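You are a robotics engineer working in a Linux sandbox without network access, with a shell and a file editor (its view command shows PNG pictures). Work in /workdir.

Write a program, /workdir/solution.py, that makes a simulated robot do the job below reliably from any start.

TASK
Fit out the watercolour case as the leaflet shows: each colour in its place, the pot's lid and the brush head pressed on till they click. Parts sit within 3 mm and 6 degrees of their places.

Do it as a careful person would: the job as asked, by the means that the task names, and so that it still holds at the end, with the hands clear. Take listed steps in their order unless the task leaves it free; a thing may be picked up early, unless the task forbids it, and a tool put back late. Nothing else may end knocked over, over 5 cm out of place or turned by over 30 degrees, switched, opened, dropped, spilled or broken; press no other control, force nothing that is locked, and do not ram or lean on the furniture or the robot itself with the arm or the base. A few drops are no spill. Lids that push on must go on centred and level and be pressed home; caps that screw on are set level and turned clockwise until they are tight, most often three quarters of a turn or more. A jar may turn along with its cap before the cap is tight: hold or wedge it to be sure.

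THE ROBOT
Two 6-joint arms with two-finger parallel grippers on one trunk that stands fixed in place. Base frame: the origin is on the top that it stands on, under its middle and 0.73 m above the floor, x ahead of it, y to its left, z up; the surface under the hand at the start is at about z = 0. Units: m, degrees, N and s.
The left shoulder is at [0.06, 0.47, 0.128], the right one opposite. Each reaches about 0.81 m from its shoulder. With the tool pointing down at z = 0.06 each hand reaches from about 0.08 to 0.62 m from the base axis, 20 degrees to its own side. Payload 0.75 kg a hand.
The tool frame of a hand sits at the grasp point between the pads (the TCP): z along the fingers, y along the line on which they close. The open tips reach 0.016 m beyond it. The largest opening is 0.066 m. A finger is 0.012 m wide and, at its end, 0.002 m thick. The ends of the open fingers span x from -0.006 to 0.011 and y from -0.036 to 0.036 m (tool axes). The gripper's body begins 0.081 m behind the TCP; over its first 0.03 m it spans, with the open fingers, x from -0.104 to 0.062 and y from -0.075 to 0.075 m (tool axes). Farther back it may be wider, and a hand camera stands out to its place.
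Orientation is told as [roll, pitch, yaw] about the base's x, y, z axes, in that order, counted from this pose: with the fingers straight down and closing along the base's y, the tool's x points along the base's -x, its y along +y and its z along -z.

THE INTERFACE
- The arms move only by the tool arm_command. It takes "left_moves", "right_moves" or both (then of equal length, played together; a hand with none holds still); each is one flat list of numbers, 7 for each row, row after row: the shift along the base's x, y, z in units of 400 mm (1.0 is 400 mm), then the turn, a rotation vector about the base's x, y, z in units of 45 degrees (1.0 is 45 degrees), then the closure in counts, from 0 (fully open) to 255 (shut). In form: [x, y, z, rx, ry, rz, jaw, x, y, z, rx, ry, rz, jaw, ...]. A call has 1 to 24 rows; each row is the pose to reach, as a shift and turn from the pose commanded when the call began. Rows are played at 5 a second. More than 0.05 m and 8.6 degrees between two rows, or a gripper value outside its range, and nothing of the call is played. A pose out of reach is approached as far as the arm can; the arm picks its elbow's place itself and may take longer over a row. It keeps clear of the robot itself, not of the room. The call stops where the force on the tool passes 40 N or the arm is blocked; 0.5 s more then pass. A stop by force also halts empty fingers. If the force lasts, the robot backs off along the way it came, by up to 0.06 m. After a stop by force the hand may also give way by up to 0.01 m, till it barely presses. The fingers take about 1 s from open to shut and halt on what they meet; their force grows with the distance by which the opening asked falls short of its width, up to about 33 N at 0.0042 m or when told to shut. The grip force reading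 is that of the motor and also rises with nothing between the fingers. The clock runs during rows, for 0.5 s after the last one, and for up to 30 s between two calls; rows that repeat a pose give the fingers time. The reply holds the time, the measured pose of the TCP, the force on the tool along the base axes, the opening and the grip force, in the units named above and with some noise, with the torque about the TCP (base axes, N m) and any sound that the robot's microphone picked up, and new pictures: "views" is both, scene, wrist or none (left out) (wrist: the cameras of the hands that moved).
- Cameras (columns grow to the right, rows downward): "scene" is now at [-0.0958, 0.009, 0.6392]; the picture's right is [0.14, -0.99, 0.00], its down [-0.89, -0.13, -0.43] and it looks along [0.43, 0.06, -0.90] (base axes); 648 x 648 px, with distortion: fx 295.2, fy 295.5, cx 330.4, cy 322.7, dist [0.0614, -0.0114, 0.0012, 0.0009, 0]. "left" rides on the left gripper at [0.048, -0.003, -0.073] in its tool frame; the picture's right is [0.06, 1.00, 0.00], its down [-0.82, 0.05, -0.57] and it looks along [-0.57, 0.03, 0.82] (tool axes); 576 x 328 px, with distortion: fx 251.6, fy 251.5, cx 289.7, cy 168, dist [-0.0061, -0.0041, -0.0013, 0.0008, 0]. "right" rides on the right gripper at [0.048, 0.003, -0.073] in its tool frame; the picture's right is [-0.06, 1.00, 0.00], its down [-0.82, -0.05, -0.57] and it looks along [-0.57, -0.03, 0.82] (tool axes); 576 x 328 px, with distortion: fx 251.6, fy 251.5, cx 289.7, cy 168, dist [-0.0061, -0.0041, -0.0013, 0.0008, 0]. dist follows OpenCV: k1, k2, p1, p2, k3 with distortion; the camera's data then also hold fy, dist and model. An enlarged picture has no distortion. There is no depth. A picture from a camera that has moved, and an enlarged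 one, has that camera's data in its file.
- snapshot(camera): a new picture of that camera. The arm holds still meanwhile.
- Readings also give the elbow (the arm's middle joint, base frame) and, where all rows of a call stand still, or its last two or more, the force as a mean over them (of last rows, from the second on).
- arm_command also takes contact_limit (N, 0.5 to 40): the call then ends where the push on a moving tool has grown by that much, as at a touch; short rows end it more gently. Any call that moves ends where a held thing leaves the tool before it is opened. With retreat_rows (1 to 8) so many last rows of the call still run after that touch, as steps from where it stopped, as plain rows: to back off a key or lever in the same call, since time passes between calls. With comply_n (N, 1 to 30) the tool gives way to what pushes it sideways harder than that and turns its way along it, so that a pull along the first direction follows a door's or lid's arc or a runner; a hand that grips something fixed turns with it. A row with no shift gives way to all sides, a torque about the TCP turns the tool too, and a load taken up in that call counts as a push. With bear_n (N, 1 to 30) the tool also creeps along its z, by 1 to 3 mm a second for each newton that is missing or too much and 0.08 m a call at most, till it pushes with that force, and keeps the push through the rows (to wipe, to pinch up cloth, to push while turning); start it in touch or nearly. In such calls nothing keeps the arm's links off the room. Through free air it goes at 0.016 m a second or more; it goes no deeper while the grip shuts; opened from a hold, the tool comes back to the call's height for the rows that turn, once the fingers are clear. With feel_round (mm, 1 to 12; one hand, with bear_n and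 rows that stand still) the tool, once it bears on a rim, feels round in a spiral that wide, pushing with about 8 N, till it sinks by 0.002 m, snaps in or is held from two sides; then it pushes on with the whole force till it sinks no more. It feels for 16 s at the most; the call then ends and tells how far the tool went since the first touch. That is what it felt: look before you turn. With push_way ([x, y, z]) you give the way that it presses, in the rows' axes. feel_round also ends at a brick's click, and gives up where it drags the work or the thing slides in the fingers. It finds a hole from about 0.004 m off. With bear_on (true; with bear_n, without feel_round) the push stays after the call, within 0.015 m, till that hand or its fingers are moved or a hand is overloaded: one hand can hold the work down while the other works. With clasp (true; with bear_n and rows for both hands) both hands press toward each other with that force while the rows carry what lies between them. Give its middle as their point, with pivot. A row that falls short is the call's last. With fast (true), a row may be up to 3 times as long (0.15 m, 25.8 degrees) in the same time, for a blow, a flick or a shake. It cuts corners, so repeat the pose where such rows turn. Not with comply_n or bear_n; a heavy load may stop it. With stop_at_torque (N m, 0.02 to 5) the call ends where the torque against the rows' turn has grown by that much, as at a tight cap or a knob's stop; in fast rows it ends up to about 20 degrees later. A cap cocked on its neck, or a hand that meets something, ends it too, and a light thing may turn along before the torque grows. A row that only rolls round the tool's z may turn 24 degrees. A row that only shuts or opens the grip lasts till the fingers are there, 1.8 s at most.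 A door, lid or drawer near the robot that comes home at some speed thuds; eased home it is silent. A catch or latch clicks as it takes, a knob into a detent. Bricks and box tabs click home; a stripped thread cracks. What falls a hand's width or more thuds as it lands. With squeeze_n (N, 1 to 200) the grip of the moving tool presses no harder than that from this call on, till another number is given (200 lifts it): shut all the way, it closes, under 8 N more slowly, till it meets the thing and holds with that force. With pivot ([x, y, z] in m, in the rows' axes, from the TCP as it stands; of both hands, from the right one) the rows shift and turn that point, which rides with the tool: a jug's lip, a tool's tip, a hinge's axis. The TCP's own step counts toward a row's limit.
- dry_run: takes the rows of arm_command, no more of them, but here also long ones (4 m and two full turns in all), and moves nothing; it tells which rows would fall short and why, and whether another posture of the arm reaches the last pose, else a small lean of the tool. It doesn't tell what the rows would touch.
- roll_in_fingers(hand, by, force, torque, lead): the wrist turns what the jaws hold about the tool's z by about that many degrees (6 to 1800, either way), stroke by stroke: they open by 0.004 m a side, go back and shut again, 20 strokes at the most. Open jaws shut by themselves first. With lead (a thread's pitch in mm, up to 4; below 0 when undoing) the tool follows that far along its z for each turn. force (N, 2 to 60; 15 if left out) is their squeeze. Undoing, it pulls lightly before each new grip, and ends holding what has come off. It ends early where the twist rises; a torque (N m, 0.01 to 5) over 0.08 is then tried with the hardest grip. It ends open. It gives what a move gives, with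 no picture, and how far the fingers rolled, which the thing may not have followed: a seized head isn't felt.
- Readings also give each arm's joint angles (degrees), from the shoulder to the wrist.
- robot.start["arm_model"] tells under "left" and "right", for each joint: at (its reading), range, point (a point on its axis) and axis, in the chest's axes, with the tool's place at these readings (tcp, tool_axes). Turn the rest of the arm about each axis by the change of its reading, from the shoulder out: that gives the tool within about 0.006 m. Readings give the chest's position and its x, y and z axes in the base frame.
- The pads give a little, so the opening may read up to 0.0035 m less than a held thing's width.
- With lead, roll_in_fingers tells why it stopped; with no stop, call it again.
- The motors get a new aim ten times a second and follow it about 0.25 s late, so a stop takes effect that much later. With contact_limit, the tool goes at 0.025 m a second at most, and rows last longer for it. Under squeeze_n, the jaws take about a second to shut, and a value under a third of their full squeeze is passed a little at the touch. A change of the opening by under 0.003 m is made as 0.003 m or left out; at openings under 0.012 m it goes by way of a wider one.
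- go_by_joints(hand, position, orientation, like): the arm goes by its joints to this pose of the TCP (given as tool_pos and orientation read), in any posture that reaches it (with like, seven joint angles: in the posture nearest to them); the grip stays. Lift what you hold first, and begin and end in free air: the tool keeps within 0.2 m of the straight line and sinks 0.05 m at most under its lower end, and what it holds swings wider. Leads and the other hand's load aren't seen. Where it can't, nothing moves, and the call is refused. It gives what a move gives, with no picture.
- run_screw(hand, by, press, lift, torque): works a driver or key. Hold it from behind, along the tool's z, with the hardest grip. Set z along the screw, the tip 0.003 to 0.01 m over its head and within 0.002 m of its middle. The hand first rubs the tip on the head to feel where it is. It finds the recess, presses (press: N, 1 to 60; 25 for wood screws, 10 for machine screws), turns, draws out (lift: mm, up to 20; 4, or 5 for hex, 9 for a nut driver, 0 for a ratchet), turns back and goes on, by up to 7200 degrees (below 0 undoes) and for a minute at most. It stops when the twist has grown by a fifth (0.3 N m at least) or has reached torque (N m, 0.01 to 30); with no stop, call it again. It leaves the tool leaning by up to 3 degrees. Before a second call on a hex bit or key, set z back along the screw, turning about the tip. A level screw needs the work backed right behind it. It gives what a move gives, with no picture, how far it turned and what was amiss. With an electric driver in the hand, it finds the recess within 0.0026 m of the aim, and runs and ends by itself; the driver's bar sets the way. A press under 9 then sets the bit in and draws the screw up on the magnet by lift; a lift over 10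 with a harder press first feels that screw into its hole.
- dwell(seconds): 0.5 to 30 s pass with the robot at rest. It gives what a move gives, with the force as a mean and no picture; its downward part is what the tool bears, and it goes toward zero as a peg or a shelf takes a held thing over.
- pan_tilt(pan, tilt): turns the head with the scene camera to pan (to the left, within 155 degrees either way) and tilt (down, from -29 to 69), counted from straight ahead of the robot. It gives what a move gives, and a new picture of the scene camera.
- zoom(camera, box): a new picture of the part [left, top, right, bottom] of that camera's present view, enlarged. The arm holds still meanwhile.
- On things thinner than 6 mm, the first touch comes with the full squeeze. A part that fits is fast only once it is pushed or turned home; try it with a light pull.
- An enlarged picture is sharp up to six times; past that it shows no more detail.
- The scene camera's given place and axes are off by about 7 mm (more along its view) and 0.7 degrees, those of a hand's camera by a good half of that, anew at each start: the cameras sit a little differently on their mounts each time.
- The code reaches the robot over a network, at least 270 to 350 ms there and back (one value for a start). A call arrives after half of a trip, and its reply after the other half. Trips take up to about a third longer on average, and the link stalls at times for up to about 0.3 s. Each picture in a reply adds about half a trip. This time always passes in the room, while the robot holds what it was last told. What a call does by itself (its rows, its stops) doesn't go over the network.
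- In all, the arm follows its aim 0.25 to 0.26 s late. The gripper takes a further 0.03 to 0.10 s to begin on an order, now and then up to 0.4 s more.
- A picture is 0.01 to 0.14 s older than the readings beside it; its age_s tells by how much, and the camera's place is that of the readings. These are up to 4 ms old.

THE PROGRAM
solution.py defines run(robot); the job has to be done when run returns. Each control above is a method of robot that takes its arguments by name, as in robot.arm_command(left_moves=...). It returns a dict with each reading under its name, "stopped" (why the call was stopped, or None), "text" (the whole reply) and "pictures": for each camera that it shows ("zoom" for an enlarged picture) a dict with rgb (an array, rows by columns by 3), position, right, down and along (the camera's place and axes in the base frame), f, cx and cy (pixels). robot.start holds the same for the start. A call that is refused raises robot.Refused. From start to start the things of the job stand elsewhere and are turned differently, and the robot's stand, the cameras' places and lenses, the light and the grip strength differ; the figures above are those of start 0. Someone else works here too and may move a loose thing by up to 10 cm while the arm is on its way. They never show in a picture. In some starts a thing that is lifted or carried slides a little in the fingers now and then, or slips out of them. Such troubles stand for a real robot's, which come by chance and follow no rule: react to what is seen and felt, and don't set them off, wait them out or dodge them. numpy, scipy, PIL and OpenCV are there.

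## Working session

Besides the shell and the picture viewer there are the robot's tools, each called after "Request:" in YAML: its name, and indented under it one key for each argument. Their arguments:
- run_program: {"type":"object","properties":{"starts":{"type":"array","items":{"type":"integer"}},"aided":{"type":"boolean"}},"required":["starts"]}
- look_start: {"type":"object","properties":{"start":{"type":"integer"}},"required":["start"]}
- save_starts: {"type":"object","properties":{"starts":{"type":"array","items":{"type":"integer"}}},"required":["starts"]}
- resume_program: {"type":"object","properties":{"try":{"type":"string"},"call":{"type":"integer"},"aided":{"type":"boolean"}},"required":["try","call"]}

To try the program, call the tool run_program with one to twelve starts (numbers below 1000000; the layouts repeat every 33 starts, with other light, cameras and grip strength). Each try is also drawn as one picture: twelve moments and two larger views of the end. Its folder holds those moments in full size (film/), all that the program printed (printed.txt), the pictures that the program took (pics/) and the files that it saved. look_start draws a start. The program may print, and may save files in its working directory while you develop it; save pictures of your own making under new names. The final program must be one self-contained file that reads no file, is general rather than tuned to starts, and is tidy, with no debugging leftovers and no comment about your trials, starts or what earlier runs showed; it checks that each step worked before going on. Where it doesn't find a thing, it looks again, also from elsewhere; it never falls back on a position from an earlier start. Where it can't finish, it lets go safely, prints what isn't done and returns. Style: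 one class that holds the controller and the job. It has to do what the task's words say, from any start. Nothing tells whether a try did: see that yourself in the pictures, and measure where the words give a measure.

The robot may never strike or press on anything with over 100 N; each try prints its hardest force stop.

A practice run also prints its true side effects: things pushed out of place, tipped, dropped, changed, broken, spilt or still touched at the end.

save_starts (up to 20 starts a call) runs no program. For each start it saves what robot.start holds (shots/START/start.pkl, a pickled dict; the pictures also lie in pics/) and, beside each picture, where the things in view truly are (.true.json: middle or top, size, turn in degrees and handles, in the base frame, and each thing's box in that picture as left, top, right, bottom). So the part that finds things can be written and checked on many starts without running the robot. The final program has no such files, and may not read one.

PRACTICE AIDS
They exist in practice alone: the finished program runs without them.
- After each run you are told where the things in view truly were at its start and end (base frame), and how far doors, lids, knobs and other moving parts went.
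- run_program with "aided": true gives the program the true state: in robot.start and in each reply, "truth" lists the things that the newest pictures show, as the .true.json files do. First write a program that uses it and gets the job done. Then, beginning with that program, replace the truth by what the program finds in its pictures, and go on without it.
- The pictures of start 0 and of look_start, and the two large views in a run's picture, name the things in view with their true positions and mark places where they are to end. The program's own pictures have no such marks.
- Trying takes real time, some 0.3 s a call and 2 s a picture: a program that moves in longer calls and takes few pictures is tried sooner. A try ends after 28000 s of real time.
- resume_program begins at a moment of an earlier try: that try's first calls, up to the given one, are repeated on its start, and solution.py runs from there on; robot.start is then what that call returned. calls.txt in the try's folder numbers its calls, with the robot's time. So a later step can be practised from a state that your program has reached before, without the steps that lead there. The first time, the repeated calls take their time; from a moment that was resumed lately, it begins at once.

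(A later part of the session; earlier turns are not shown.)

```bash
cd /workdir; cat src/a_geom.py src/b_shapes.py
```

```text
"""Fits out the watercolour case with two arms, a scene camera and two hand cameras.

Every part has an edge model that is searched for and fitted in enlarged pictures. Cameras and
arms are calibrated on the case. A part is measured just before it is gripped, again in the hand
together with its place, and once more after it is let go. Lengths are in mm, angles in radians.
"""
from types import SimpleNamespace

import cv2
import numpy as np
from numpy.lib.stride_tricks import sliding_window_view
from scipy.optimize import least_squares, linear_sum_assignment
from scipy.spatial.transform import Rotation

DEG = np.pi / 180
X, Y, Z = np.eye(3)


# ---------------------------------------------------------------- rigid motions

def unit(v):
    return v / (np.linalg.norm(v, axis=-1, keepdims=True) + 1e-12)


def rigid(rotation=np.eye(3), place=np.zeros(3)):
    """Poses (4 x 4) from rotation matrices and places; leading axes broadcast."""
    lead = np.broadcast_shapes(np.shape(rotation)[:-2], np.shape(place)[:-1])
    pose = np.zeros(lead + (4, 4))
    pose[..., :3, :3], pose[..., :3, 3], pose[..., 3, 3] = rotation, place, 1
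    return pose


def shift(place):
    return rigid(place=place)


def turn(axis, angle=1.0):
    """Poses turned by the rotation vectors axis * angle."""
    vector = np.asarray(axis, float) * np.asarray(angle, float)[..., None]
    matrices = Rotation.from_rotvec(vector.reshape(-1, 3)).as_matrix()
    return rigid(matrices.reshape(vector.shape + (3,)))


def inverse(pose):
    back = np.swapaxes(pose[..., :3, :3], -1, -2)
    return rigid(back, -(back @ pose[..., :3, 3:])[..., 0])


def spin(pose, vectors):
    return vectors @ np.swapaxes(pose[..., :3, :3], -1, -2)


def carry(pose, points):
    return spin(pose, points) + pose[..., None, :3, 3]


def nudged(pose, step):
    """The pose shifted by step[:3] and turned about its own origin by step[3:], in outer axes."""
    return rigid(turn(step[3:])[:3, :3] @ pose[:3, :3], pose[:3, 3] + step[:3])


def gap(pose, base):
    """The step that nudges base into pose."""
    rotation = Rotation.from_matrix(pose[:3, :3] @ base[:3, :3].T)
    return np.r_[pose[:3, 3] - base[:3, 3], rotation.as_rotvec()]


def apart(pose, other):
    return np.linalg.norm((pose - other)[:3, 3])


def angle_between(a, b):
    return np.arccos(np.clip((unit(a) * unit(b)).sum(-1), -1, 1))


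def lies_flat(pose):
    """Whether one of the pose's axes is upright."""
    return np.abs(pose[..., 2, :3]).max(-1) > np.cos(2 * DEG)


def levelled(pose, axis=None):
    """The pose turned the shortest way till one of its axes, by default the nearest, is upright."""
    if axis is None:
        nearest = np.abs(pose[2, :3]).argmax()
        axis = np.eye(3)[nearest] * np.sign(pose[2, nearest])
    up = spin(pose, axis)
    return nudged(pose, np.r_[0, 0, 0, unit(np.cross(up, Z) + 1e-9 * X) * angle_between(up, Z)])


def all_pairs(first, second):
    """Every pose of first followed by every pose of second."""
    return (first.reshape(-1, 1, 4, 4) @ second.reshape(1, -1, 4, 4)).reshape(-1, 4, 4)


def grid(*axes):
    return np.stack(np.meshgrid(*axes, indexing="ij"), -1).reshape(-1, len(axes)).astype(float)


# ---------------------------------------------------------------- arm kinematics

def arm_links(model, chest):
    """Link sizes from the robot's arm model, for joints that turn about z, y, y, z, y, z."""
    shoulder, elbow, wrist = 1000 * np.array(model["point"])[[1, 3, 5]]
    upper, fore, hand = elbow - shoulder, wrist - elbow, 1000 * np.array(model["tcp"]) - wrist
    lean = np.arcsin(unit(upper) @ np.cross(model["axis"][1], Z)) - DEG * model["at"][1]
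    return SimpleNamespace(shoulder=1000 * np.array(chest) + shoulder, upper=np.linalg.norm(upper),
                           upper_lean=lean, fore=np.linalg.norm(fore), hand=np.linalg.norm(hand))


def forward(links, q):
    """Tool poses for joint angles q (..., 6)."""
    q = np.moveaxis(np.asarray(q, float), -1, 0)
    waist = turn(Z, q[0])
    upper, fore = waist @ turn(Y, q[1] + links.upper_lean), waist @ turn(Y, q[1] + q[2])
    tool = fore @ turn(Z, q[3]) @ turn(Y, q[4]) @ turn(Z, q[5])
    tool[..., :3, 3] = (links.shoulder + links.upper * upper[..., :3, 2]
                        + links.fore * fore[..., :3, 2] + links.hand * tool[..., :3, 2])
    return tool


def backward(links, tool):
    """Joint angles with the elbow up and the wrist bent down; out of reach the arm is straight."""
    x, y, z = np.moveaxis(tool[..., :3, 3] - links.hand * tool[..., :3, 2] - links.shoulder, -1, 0)
    waist, out = np.arctan2(y, x), np.hypot(x, y)
    span, slope = np.hypot(out, z), np.arctan2(out, z)
    a, b = links.upper, links.fore
    upper = slope - np.arccos(np.clip((a * a + span ** 2 - b * b) / (2 * a * span), -1, 1))
    fore = slope + np.arccos(np.clip((b * b + span ** 2 - a * a) / (2 * b * span), -1, 1))
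    w = turn(Y, -fore) @ turn(Z, -waist) @ tool
    shoulder = upper - links.upper_lean
    return np.stack([waist, shoulder, fore - shoulder, np.arctan2(w[..., 1, 2], w[..., 0, 2]),
                     np.arccos(np.clip(w[..., 2, 2], -1, 1)),
                     np.arctan2(w[..., 2, 1], -w[..., 2, 0])], -1)


def lead(q, heading):
    """How far the aims must lie ahead of the soft joints: for weight, and for friction."""
    upper, fore = np.sin(q[1]), np.sin(q[1] + q[2])
    sag = np.array([0, 1.05 * upper + 0.78 * fore, 0.6 * fore, 0, 0, 0])
    friction = np.array([0.27, 0.27 + 0.36 * abs(sag[1]), 0.42, 0.11, 0.11, 0.33])
    return DEG * (friction * heading - sag)


def thrifty_step(slopes, error):
    """A joint step against a weighted error; as every move scatters, it moves few joints."""
    slopes[:3, 5] = 0
    choices = slopes * grid(*[(0, 1)] * 6)[1:, None]
    steps = np.linalg.pinv(choices, 1e-9) @ error
    scatter = choices * DEG * np.array([0.09, 0.12, 0.16, 0.08, 0.1, 0.12])
    return steps[np.argmin(((steps @ slopes.T - error) ** 2).sum(1) + (scatter ** 2).sum((1, 2)))]


# ---------------------------------------------------------------- edge models
# A row of an edge table: point, direction, the normals of the two faces that meet there, radius
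# of rounding, side and slope (for the outline of a round wall), weight, and polarity (1 where
# the inside of a loop is known to be darker).

def edge_rows(points, direction, faces, radius=0, side=0, slope=0, weight=1, polarity=0):
    vectors = [np.broadcast_to(v, points.shape) for v in (points, direction, *faces)]
    numbers = [np.broadcast_to(n, len(points)) for n in (radius, side, slope, weight, polarity)]
    return np.column_stack(vectors + numbers).astype(float)


def meeting_faces(kind, out):
    return {"flat": (Z, Z), "top": (Z, out), "shoulder": (unit(Z + 4 * out), out), "foot": (-Z, out),
            "floor": (-out, -out)}[kind]


def line(a, b, count, faces=(Z, Z), **traits):
    a, b = np.array(a, float), np.array(b, float)
    along = (np.arange(count) + 0.9) / (count + 0.8)
    return edge_rows(a + along[:, None] * (b - a), unit(b - a), faces, **traits)


def frame(centre, size, counts, kind="flat", **traits):
    """A level rectangle, run through anticlockwise."""
    corners = centre + np.array([[-1, -1, 0], [1, -1, 0], [1, 1, 0], [-1, 1, 0]]) * [*size, 0] / 2
    return np.vstack([line(corners[i], corners[(i + 1) % 4], counts[i % 2],
                           meeting_faces(kind, out), **traits)
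                      for i, out in enumerate((-Y, X, Y, -X))])


def ring(centre, diameter, count, kind="flat", **traits):
    out = turn(Z, (np.arange(count) + 0.5) * 2 * np.pi / count)[:, :3, 0]
    return edge_rows(centre + out * diameter / 2, np.cross(Z, out), meeting_faces(kind, out),
                     **traits)


def cuboid(size, counts, radius=0, foot=0):
    """The edges of a box, rounded by radius; at the foot, shade hides that much more of it."""
    x, y, z = np.array(size) - 2 * radius
    uprights = [line((a * x / 2, b * y / 2, radius), (a * x / 2, b * y / 2, radius + z), counts[2],
                     (a * X, b * Y), radius=radius) for a in (1, -1) for b in (1, -1)]
    return np.vstack([frame((radius + z) * Z, (x, y), counts, "top", radius=radius),
                      frame((radius + foot) * Z, (x, y), counts, "foot", radius=radius), *uprights])


def wall(profile, count):
    """Both outlines of a round wall with this profile of (height, diameter) pairs."""
    rows, along = [], (np.arange(count) + 0.7) / (count + 0.4)
    for (z0, d0), (z1, d1) in zip(profile, profile[1:]):
        rows += [edge_rows(np.outer(z0 + along * (z1 - z0), Z), Z, (Z, Z), side=side,
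                           radius=(d0 + along * (d1 - d0)) / 2, slope=(d1 - d0) / (z1 - z0) / 2)
                 for side in (1, -1)]
    return np.vstack(rows)


def pocket(centre, size, depth, counts):
    """Rim and floor of a rectangular hollow or, if size is one number, of a round one."""
    loop = ring if np.isscalar(size) else frame
    return np.vstack([loop(np.array(centre, float), size, counts),
                      loop(centre - depth * Z, size, counts, "floor", weight=0.7)])


def outline(edges, eye):
    """Points, directions and weights (0 if unseen) of the edges for eyes in the model's frame."""
    point, direction, face_a, face_b = (edges[:, i:i + 3] for i in (0, 3, 6, 9))
    radius, side, slope, weight = edges[:, 12:16].T
    sight = eye[..., None, :] - point
    ray = unit(sight)
    facing_a, facing_b = (ray * face_a).sum(-1), (ray * face_b).sum(-1)
    crease = np.minimum(facing_a, facing_b) > 0
    middle, grazing = unit(face_a + face_b), unit(np.cross(direction, ray))
    grazing *= np.sign((grazing * middle).sum(-1))[..., None]
    out = np.where(crease[..., None], middle, grazing)
    slant = np.where(crease, np.minimum(1, 3 * np.minimum(facing_a, facing_b)), 1)
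    seen = (weight * slant * np.linalg.norm(np.cross(direction, ray), axis=-1)
            * (np.maximum(facing_a, facing_b) > 0) * np.where(crease & (radius > 0), 0.2, 1))
    direction = np.broadcast_to(direction, out.shape).copy()
    k = side != 0
    if k.any():
        level = sight[..., k, :] * [1, 1, 0]
        cos = (slope[k] * sight[..., k, 2] + radius[k]) / (np.linalg.norm(level, axis=-1) + 1e-9)
        cos = np.clip(cos, -1, 1)[..., None]
        out[..., k, :] = unit(level) * cos + np.cross(Z, unit(level)) * side[k, None] * np.sqrt(1 - cos ** 2)
        direction[..., k, :] = Z + slope[k, None] * out[..., k, :]
        seen[..., k] = weight[k] * (np.abs(cos[..., 0]) < 0.9)
    return point + radius[:, None] * out, direction, seen


def patch(centre, u, v, colour):
    """A row of a skin table: a face's middle, its half sides, and its colour (white is 1)."""
    return np.r_[centre, u, v, np.broadcast_to(colour, 3)]


def box_skin(size, inset, colour, top_colour):
    half, rows = np.array(size) / 2, []
    for i, sign in grid(range(3), (1, -1)).astype(int):
        u, v = (np.eye(3)[(i + k) % 3] * (half - inset) for k in (1, 2))
        rows.append(patch(half[2] * Z + sign * np.eye(3)[i] * half, u, sign * v,
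                          top_colour if i == 2 and sign > 0 else colour))
    return rows


def round_skin(low, high, diameter, colour, taper=0):
    return [patch((low + high) / 2 * Z + out * diameter / 2, np.cross(Z, out) * diameter / 16,
                  (high - low) / 2 * (Z - taper * out), colour)
            for out in turn(Z, np.arange(12) * np.pi / 6)[:, :3, 0]]


def shape(name, size, edges, skin=np.zeros((0, 12)), is_round=False, leans=((0, 1),), grip=0,
          sure=0.6, squeeze=200):
    """A model whose origin is the middle of its bounding box; its tables start from its foot.

    leans lists the ways it is looked for: (degrees off upright, number of directions). It is
    gripped on its axis, grip above its middle, and counts as found from a score of sure on.
    """
    edges, skin, half = np.vstack(edges), np.array(skin, float), np.array(size) / 2
    edges[:, 2] -= half[2]
    skin[:, 2] -= half[2]
    hull = grid(*[np.linspace(-1, 1, 3 + int(h / 4)) for h in half])
    hull = hull[np.abs(hull).max(1) == 1]
    if is_round:
        hull[:, :2] = unit(hull[:, :2]) * np.abs(hull[:, :2]).max(1, keepdims=True)
    return SimpleNamespace(name=name, half=half, edges=edges, skin=skin, hull=hull * half,
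                           is_round=is_round, leans=leans, grip=grip, sure=sure, squeeze=squeeze)


def attitudes(model, cell):
    """Turned poses to look for a model in, so close together that one fits within about a cell."""
    steps = int(np.pi * np.linalg.norm(model.half[:2 + model.is_round]) / cell / 1.9) + 1
    poses = []
    for degrees, count in model.leans:
        leaning = turn(turn(Z, np.arange(count) * np.pi / count)[:, :3, 0], DEG * degrees)
        yaws = 2 * steps if 0 < degrees < 180 else 1 if model.is_round else steps
        poses.append(all_pairs(turn(Z, np.arange(yaws) * np.pi / steps), leaning))
    return np.concatenate(poses)


PAINTS = {"yellow": (0.95, 0.80, 0.12), "orange": (0.94, 0.45, 0.14), "red": (0.81, 0.21, 0.19),
          "pink": (0.92, 0.46, 0.65), "purple": (0.41, 0.24, 0.59), "blue": (0.17, 0.29, 0.70),
          "teal": (0.14, 0.60, 0.60), "green": (0.23, 0.55, 0.20), "beige": (0.85, 0.71, 0.52),
          "brown": (0.41, 0.25, 0.17), "grey": (0.55, 0.57, 0.60), "black": (0.18, 0.19, 0.19)}
ANY_PAINT, WOOD, SLATE, BRASS = -1, (0.55, 0.39, 0.295), (0.41, 0.47, 0.49), (0.75, 0.56, 0.12)
CELL_PITCH, CELL_DEPTH = 26.0, 4.5

BOARD = shape("board", (320, 820, 12), [frame(12 * Z, (320, 820), (10, 24))])
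LEAFLET = shape("leaflet", (305, 424, 100), [
    frame(100 * Z, (305, 424), (14, 20)), frame((-100.7, -128.7, 100), (69, 100), (12, 16))])
CASE = shape("case", (189.8, 271.5, 22), [
    cuboid((189.8, 271.5, 22), (20, 28, 1)),
    pocket((60.8, 38.2, 22), (40, 168.6), 4.2, (6, 22)),
    pocket((0.7, 38.2, 22), (40, 168.6), 4.2, (6, 22)),
    pocket((-57.7, 88.5, 22), 51.6, 6.2, 28),
    pocket((-57.8, 12.1, 22), (34.2, 52.3), 7, (6, 9)),
    pocket((52.7, -92.5, 22), 43.1, 11.5, 28),
    ring((-42.6, -92.6, 22), 12.6, 14),
    frame((-77.6, -85.6, 22), (14.3, 50.5), (3, 8))])
PAN = shape("pan", (20, 31, 14), [
    cuboid((20, 31, 13.4), (6, 9, 4), radius=1.2, foot=0.4),
    frame(13.8 * Z, (17.8, 28.7), (6, 9), polarity=1)],
    box_skin((20, 31, 14), 2.4, 1.08, ANY_PAINT),
    leans=((0, 1), (16, 4), (32, 6), (48, 6), (68, 4), (90, 2), (120, 2), (180, 1)), grip=0.5)
CARRIER = shape("carrier", (166, 38, 12), [
    cuboid((166, 38, 12), (28, 8, 2)),
    *[pocket(((i - 2.5) * CELL_PITCH, 0, 12), (21.6, 32.8), CELL_DEPTH, (3, 4)) for i in range(6)]],
    leans=((0, 1), (4.5, 2), (9, 4), (14, 4), (22, 1)), grip=0.5)
DISH = shape("dish", (50, 50, 18), [
    ring(18 * Z, 50.3, 32, "top"), pocket((0, 0, 18), 44.1, 14, 32), ring(0 * Z, 50, 32, "foot"),
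    wall([(0, 50), (18, 50)], 3)],
    [patch(4 * Z, 8 * X, 8 * Y, 0.95), *round_skin(3, 15, 50, 1)],
    True, ((0, 1), (12, 1), (24, 1), (36, 1)))
BLOCK = shape("block", (50, 32, 22), [cuboid((50, 32, 22), (12, 8, 5), radius=3.1)],
              box_skin((50, 32, 22), 4, (0.6, 0.8, 0.92), (0.5, 0.75, 0.92)),
              leans=((0, 1), (14, 4), (28, 6), (42, 4), (90, 2)), sure=0.48, squeeze=4)
POT = shape("pot", (42, 42, 47.5), [
    ring(47.5 * Z, 35, 28, "top"), ring(47.5 * Z, 31, 28, polarity=1),
    ring(35 * Z, 34, 28, "shoulder", radius=4), ring(2 * Z, 38, 28, "foot", radius=2),
    wall([(3, 42), (33, 42)], 8)],
    [*round_skin(5, 30, 42, 1), *round_skin(37, 39.5, 38.5, 1, taper=0.8)],
    True, ((0, 1), (10, 1), (20, 1), (30, 1), (40, 1), (75, 1), (90, 1), (105, 1)))
LID = shape("lid", (41, 41, 12), [
    ring(11 * Z, 39, 36, "top", radius=1), ring(0 * Z, 41, 36, "foot"),
    wall([(0, 41), (11, 41)], 3)],
    [patch(12 * Z, 12.5 * X, 12.5 * Y, (0.37, 0.53, 0.86))],
    True, ((0, 1), (14, 1), (28, 1), (42, 1)), grip=-2, sure=0.5)
HANDLE = shape("handle", (12, 12, 81), [
    wall([(0, 12), (70, 12)], 16), ring(70 * Z, 12, 14, "top"), ring(0 * Z, 12, 12, "foot"),
    wall([(71, 6), (80, 6)], 3), ring(81 * Z, 3.8, 6, "top")],
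    [face for piece in ((1, 17, 11), (19, 50, 11), (54, 69, 11), (71, 80, 5))
     for face in round_skin(*piece, BRASS)],
    True, ((0, 1), (5, 1), (72, 1), (90, 1), (108, 1)), grip=3, sure=0.45)
HEAD = shape("head", (12, 12, 57.6), [
    wall([(0, 12), (17.6, 12), (32.7, 7.7)], 5), ring(0 * Z, 12, 24, "foot"),
    ring(32.5 * Z, 7.8, 12, "foot"),
    wall([(32.7, 7.7), (38.7, 8.4), (44.7, 7), (50.7, 4.4), (57.6, 0.6)], 2)],
    [*round_skin(3, 24, 10, 0.2), *round_skin(36, 48, 6, (0.66, 0.47, 0.35))],
    True, ((0, 1), (90, 1)), grip=-21)
STAND = shape("stand", (40, 40, 15.5), [cuboid((40, 40, 15.5), (8, 8, 2)), ring(15.5 * Z, 14, 12)],
              [patch(15.5 * Z + 14 * out, 3 * out, 17 * np.cross(Z, out), (0.88, 0.75, 0.55))
               for out in (X, Y, -X, -Y)], sure=0.42)

PARTS = STAND, HEAD, HANDLE, POT, LID, DISH, BLOCK, CARRIER, PAN


def places_in(case):
    """The places, each with its step in the leaflet.

    A part sinks by depth into the seat on its base, where it has some play.
    """
    def place(step, name, model, base, x, y, depth, play, yaw=0, snaps=False, paint=None):
        top = (base.shape.half[2] + model.half[2] - depth) * Z
        return SimpleNamespace(step=step, name=name, shape=model, base=base, depth=depth, play=play,
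                               snaps=snaps, paint=paint, thing=None, clicked=False, tries=0,
                               seat=shift(top + [x, y, 0]) @ turn(Z, DEG * yaw))

    root = SimpleNamespace(shape=CASE, thing=case)
    carriers = [place(2, row + " carrier", CARRIER, root, x, 38.2, 4.2, 1.1, 90)
                for row, x in (("far", 60.8), ("near", 0.7))]
    pans = [place(3 + i // 6, name + " pan", PAN, carriers[i // 6], (2.5 - i % 6) * CELL_PITCH, 0,
                  CELL_DEPTH, 0.8, paint=i) for i, name in enumerate(PAINTS)]
    dish = place(5, "dish", DISH, root, -57.7, 88.5, 6.2, 0.8)
    block = place(5, "block", BLOCK, root, -57.8, 12.1, 6.5, 1.1, 90)
    pot = place(6, "pot", POT, root, 52.7, -92.5, 11.5, 0.55)
    lid = place(7, "lid", LID, pot, 0, 0, 8.4, 0.6, snaps=True)
    handle = place(8, "brush handle", HANDLE, root, -42.6, -92.6, 16.4, 0.3)
    head = place(9, "brush head", HEAD, handle, 0, 0, 11, 0.4, snaps=True)
    return [*carriers, *pans, dish, block, pot, lid, handle, head]
```

```bash
cd /workdir; cat src/d_gripper.py src/g_plan.py
```

```text
# ---------------------------------------------------------------- the gripper
# The tool frame used here lies between the fingertips: z along the fingers, y across them.

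TIPS = shift((4.4, 0, 16.1))
DOWN = np.diag([-1.0, 1, -1, 1])
FULL_OPENING = 66.0
TIME_LIMIT = 9000
STIFFNESS = 1000 * np.array([330, 330, 240, 60, 60, 60])
POSTURE = DEG * np.array([[-135, -95, 28, -125, 12, -166], [135, 62, 165, 125, 120, 166]])


def finger_corners(opening, depth):
    """Corners of both fingers' cross-sections this far behind the tips."""
    xs = -5 - 0.36 * min(depth, 55), 5 + 0.194 * depth
    ys = opening / 2 - 0.1 + 0.1 * depth, opening / 2 + 1.5 + 0.45 * min(depth, 65)
    return np.array([[[x, side * y, -depth] for x in xs for y in ys] for side in (1, -1)])


def finger_shape(opening):
    """The fingers' edges that the hand camera sees."""
    edges = []
    for tip, root in zip(finger_corners(opening, 0), finger_corners(opening, 28)):
        edges += [line(tip[0], tip[2], 6, (X, X))]
        edges += [line(tip[i], root[i], 12, (X, X)) for i in (0, 2, 3)]
    return shape("fingers", (0, 0, 0), edges)


def gripper_points(opening):
    """Points on the fingers, the camera and the body, each with the room it needs (4th column)."""
    sections = np.vstack([finger_corners(opening, depth)
                          for depth in (0, 4, 8, 13, 19, 26, 35, 46, 60, 78)])
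    points = np.vstack([
        sections.reshape(-1, 3), (sections[:, :2] + sections[:, 2:]).reshape(-1, 3) / 2,
        grid((30, 44, 58), (-22, 0, 22), [-87]),
        grid(np.linspace(-108, 58, 10), np.linspace(-75, 75, 9), [-97]),
        grid((-108, -25, 58), (-75, 0, 75), (-135, -180)), grid((-45, 45), (-45, 45), [-250])])
    return np.column_stack([points, np.minimum(-0.08 * points[:, 2], 12)])


def room_to_base(links, q):
    """About how much nearer the robot lets a hand come to its own arm's base."""
    spots = carry(forward(links, q) @ TIPS, np.array([[0, 34, -33], [0, -34, -33], [-13, 0, -150]]))
    base = links.shoulder * [1, 1, 0] + 20 * Z
    return (np.linalg.norm(spots - base, axis=-1) - [139, 139, 203]).min(-1)


def grasps(model):
    """Poses of the tool in a model's frame, with the width held and a cost for each.

    Tall things are best held with a lean that lets the hand camera see their side, flat things
    so that it looks down on them.
    """
    sides = [0] if model.is_round else np.flatnonzero(model.half < FULL_OPENING / 2 - 5)
    found, tallness = [], min(max(model.half[2] / model.half[0] - 0.5, 0) * 2, 4)
    for side, way, angle, short in grid(sides, (1, -1), np.arange(0, 360, 7.5), (0, 2)):
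        across = way * np.eye(3)[int(side)]
        towards = spin(turn(across, DEG * angle), -Z if side < 2 else X)
        axes = np.column_stack([np.cross(across, towards), across, towards])
        if way > 0 or not model.is_round:
            found.append((rigid(axes, model.grip * Z - short * towards), 2 * model.half[int(side)],
                          0.4 * short + 1.5 * (model is BLOCK and side == 0)
                          + tallness * np.clip(1 + axes[2, 0] / 0.37, 0, 1.5)
                          + (4 - tallness) * np.clip(-3 * axes[2, 0] - 1, 0, 1)))
    return SimpleNamespace(**dict(zip(("poses", "widths", "costs"), map(np.array, zip(*found)))))


def symmetries(model, step=15):
    return turn(Z, DEG * np.arange(0, 360, step if model.is_round else 180))


def nearest_twin(model, pose, like):
    """Of the poses in which a model looks the same as at pose, the one nearest to like."""
    twins = pose @ symmetries(model, 0.25)
    return twins[(twins * like)[:, :3, :3].sum((1, 2)).argmax()]


def lookalikes(model, pose):
    """Other poses that a model at this pose is easily mistaken for."""
    if model is CARRIER:
        return [*pose @ shift(np.outer((1, -1), CELL_PITCH * X))]
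    if model is HANDLE and abs(pose[2, 2]) < 0.5:
        return [*pose @ all_pairs(shift(np.outer(range(-24, 25, 6), Z)), turn(X, (0, np.pi)))]
    return []


def cocked(place, seat):
    """Poses in which a thing stands on the floor of its seat with one side left on the rim."""
    ways = turn(Z, np.arange(6) * np.pi / 3)[:, :3, 0]
    leans = np.minimum(place.depth / (2 * np.abs(ways) @ place.shape.half), 10 * DEG)
    return seat @ shift(1.5 * ways + min(place.depth / 2, 3.5) * Z) @ turn(np.cross(ways, Z), leans)


def solid(size, pose, is_round=False):
    """An obstacle."""
    return SimpleNamespace(shape=SimpleNamespace(half=np.array(size) / 2, is_round=is_round), pose=pose)


def clearance(poses, points, obstacles):
    """For each pose, the least room that its points have to spare (40 mm at the most)."""
    room = np.full(len(poses), 40.0)
    world = carry(poses, points[:, :3]).astype(np.float32)
    low, high = world.min(1) - 52, world.max(1) + 52
    for obstacle in obstacles:
        place, half = obstacle.pose[:3, 3], obstacle.shape.half
        extent = np.abs(obstacle.pose[:3, :3]) @ half
        near = ((low < place + extent) & (high > place - extent)).all(1)
        local = np.abs((world[near] - place) @ obstacle.pose[:3, :3])
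        if obstacle.shape.is_round:
            local, half = np.dstack([np.hypot(local[..., 0], local[..., 1]), local[..., 2]]), half[1:]
        beyond = local - half
        distance = np.sqrt((beyond.clip(0) ** 2).sum(2)) + np.minimum(beyond.max(2), 0)
        room[near] = np.minimum(room[near], (distance - points[:, 3]).min(1, initial=40))
    return room

    # ------------------------------------------------------------ planning

    def obstacles(self, *ignored):
        """The parts and what stands fixed: table, cleats, leaflet, wall, neighbour, robot."""
        foot = self.case.pose @ shift(-self.case.pose[2, 3] * Z)
        fixed = [solid((3000, 3000, 100), shift(-50 * Z)),
                 solid((210, 40, 44), foot), solid((40, 292, 44), foot),
                 solid(2 * LEAFLET.half + [100, 16, 10], self.leaflet.pose),
                 solid((100, 3000, 2000), foot @ shift(415 * X)),
                 solid((330, 600, 24), foot @ shift(-725 * Y)),
                 solid((290, 600, 150), foot @ shift(-755 * Y)),
                 solid((130, 130, 1400), np.eye(4), True)]
        for arm in self.arms:
            base = shift(arm.links.shoulder * [1, 1, 0])
            fixed += [solid((216, 216, 24), base, True), solid((160, 160, 340), base, True)]
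        return fixed + [thing for thing in self.things if all(thing is not i for i in ignored)]

    def strain(self, arm, tools):
        """A cost of the arm's posture at each tool pose; infinite out of reach."""
        q = self.joints(arm, tools)
        slack = np.minimum(q - POSTURE[0], POSTURE[1] - q) / DEG
        lean = angle_between(tools[..., :3, 2], -Z) / DEG
        cost = np.exp(-slack.clip(0) / 12) @ [1, 1, 5, 1, 2, 1] + (lean / 25) ** 2
        folded = q[:, 2] > 120 * DEG
        if folded.any():
            cost[folded] += (22 - room_to_base(arm.links, q[folded])).clip(0) / 4
        return np.where((slack.min(-1) > 0) & (lean < 65), cost, np.inf)

    def grasp_costs(self, arm, model, pose, obstacles, wanted=True):
        """For each grasp of a model at this pose, its least cost and the tool pose that has it.

        Poses like those that were approached in vain cost more.
        """
        options = self.grasps[model.name]
        tools = pose @ symmetries(model)[:, None] @ options.poses
        cost = np.where(wanted & (tools[..., 2, 2] < -0.4), options.costs, np.inf)
        for tool in self.in_vain:
            cost += 4 * (np.abs((tools - tool) / [1, 1, 1, 60]).max((2, 3)) < 0.35)
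        for lift in (0, 30):
            open_ = np.isfinite(cost)
            if open_.any():
                cost[open_] += self.strain(arm, shift(lift * Z) @ tools[open_]) / 2
        for width in np.unique(options.widths):
            open_ = np.isfinite(cost) & (options.widths == width)
            if open_.any():
                room = clearance(tools[open_], gripper_points(width + 8), obstacles)
                cost[open_] += np.where(room > 0.3, 3 / (room.clip(0) + 0.5), np.inf)
        return cost.min(0), tools[cost.argmin(0), np.arange(cost.shape[1])]

    def is_allowed(self, arm, tool):
        """Whether the robot lets a hand come this near to its base, as a dry run tells."""
        inward = unit((arm.links.shoulder - tool[:3, 3]) * [1, 1, 0])
        outside, q = self.joints(arm, shift([60 * Z - 100 * inward, 4 * inward - 3 * Z]) @ tool)
        if room_to_base(arm.links, q) > 22:
            return True
        aims = np.vstack([np.linspace(arm.aim, outside, 12)[1:], q + lead(q, 0)])
        return "short" not in self.robot.dry_run(**self.rows(arm, aims, 85))["text"]

    def resting_poses(self, thing, near, count=200):
        """Free places where a thing can be put down, level, on the way to a point."""
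        model, poses = thing.shape, []
        _table, *obstacles = self.obstacles(thing, self.board)
        hull = np.pad(model.hull, ((0, 0), (0, 1)))
        faces = [Z] if thing.pose[2, 2] > 0.4 else [Z, Z, X, Y][:3 if model.is_round else 4]
        for _ in range(12 * count):
            face = faces[len(poses) % len(faces)]
            pose = turn(Z, self.random.uniform(0, 2 * np.pi)) @ levelled(np.eye(4), face)
            pose[:2, 3] = self.case.pose[:2, 3] + self.random.uniform((-230, -380), (140, 380))
            points = carry(pose, model.hull)
            ground = np.r_[self.ground(points, 6), self.ground(points, -6)]
            if np.ptp(ground) < 1 and ground[0] < 20:
                pose[2, 3] = ground[0] - points[:, 2].min()
                poses.append(pose)
        poses = np.array(poses)
        room = clearance(poses, hull, obstacles)
        detour = sum(np.linalg.norm(poses[:, :3, 3] - end, axis=1) for end in (thing.pose[:3, 3], near))
        cost = np.where(room > 10, detour / 250 + 20 / room.clip(1), np.inf)
        best = [i for i in np.argsort(cost)[:count] if np.isfinite(cost[i])]
        return poses[best], cost[best]

    def plan(self, thing, seat=None, variety=0):
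        """The next transfer that brings a thing to its seat, or just aside: arm, grasp and goal.

        Random costs of up to variety lead to other grasps than those that have failed.
        """
        model, obstacles, plans = thing.shape, self.obstacles(thing), []
        picks = ends = [self.grasp_costs(arm, model, thing.pose, obstacles) for arm in self.arms]
        for arm, (costs, tools) in zip(self.arms, picks):
            for i in np.flatnonzero(np.isfinite(costs)):
                costs[i] += 0 if self.is_allowed(arm, tools[i]) else np.inf
        whims = variety * self.random.random((2, len(picks[0][0]))) ** 0.3

        def ready(pose):
            return pose[2, 2] > 0.5 or model.is_round

        def consider(side, puts, extra, final):
            cost = picks[side][0] + puts[0] + extra + whims[side]
            best = cost.argmin()
            grasp = inverse(thing.pose) @ picks[side][1][best]
            plans.append(SimpleNamespace(
                cost=cost[best], arm=self.arms[side], grasp=grasp, final=final,
                width=self.grasps[model.name].widths[best], goal=puts[1][best] @ inverse(grasp)))

        if seat is not None:
            ends = [self.grasp_costs(arm, model, seat, obstacles) for arm in self.arms]
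            for side in (0, 1) if ready(thing.pose) else ():
                consider(side, ends[side], 0, True)
        if all(plan.cost > 10 - variety / 2 for plan in plans):
            toward = (thing.pose if seat is None else seat)[:3, 3]
            for pose, detour in zip(*self.resting_poses(thing, toward)):
                puts = [self.grasp_costs(arm, model, pose, obstacles,
                                         np.isfinite(np.minimum(pick[0], end[0])))
                        for arm, pick, end in zip(self.arms, picks, ends)]
                onward = min([25 + 10 * (1 - pose[2, 2])]
                             + [(put[0] + end[0]).min() for put, end in zip(puts, ends) if ready(pose)])
                for side in (0, 1):
                    consider(side, puts[side], 2 + detour + onward, False)
        best = min(plans, key=lambda plan: plan.cost)
        return best if np.isfinite(best.cost) else None

    def plan_rest(self, arm):
        """A free spot nearby where the arm can put down what it holds."""
        poses, costs = self.resting_poses(arm.held, arm.held.pose[:3, 3])
        tools = poses @ arm.grasp
        room = clearance(tools, gripper_points(arm.opening + 9), self.obstacles(arm.held))
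        strain = (self.strain(arm, tools) + self.strain(arm, shift(30 * Z) @ tools)) / 2
        return poses[np.argmin(costs + strain.clip(0, 1e4) + 30 * (1 - room).clip(0))]
```

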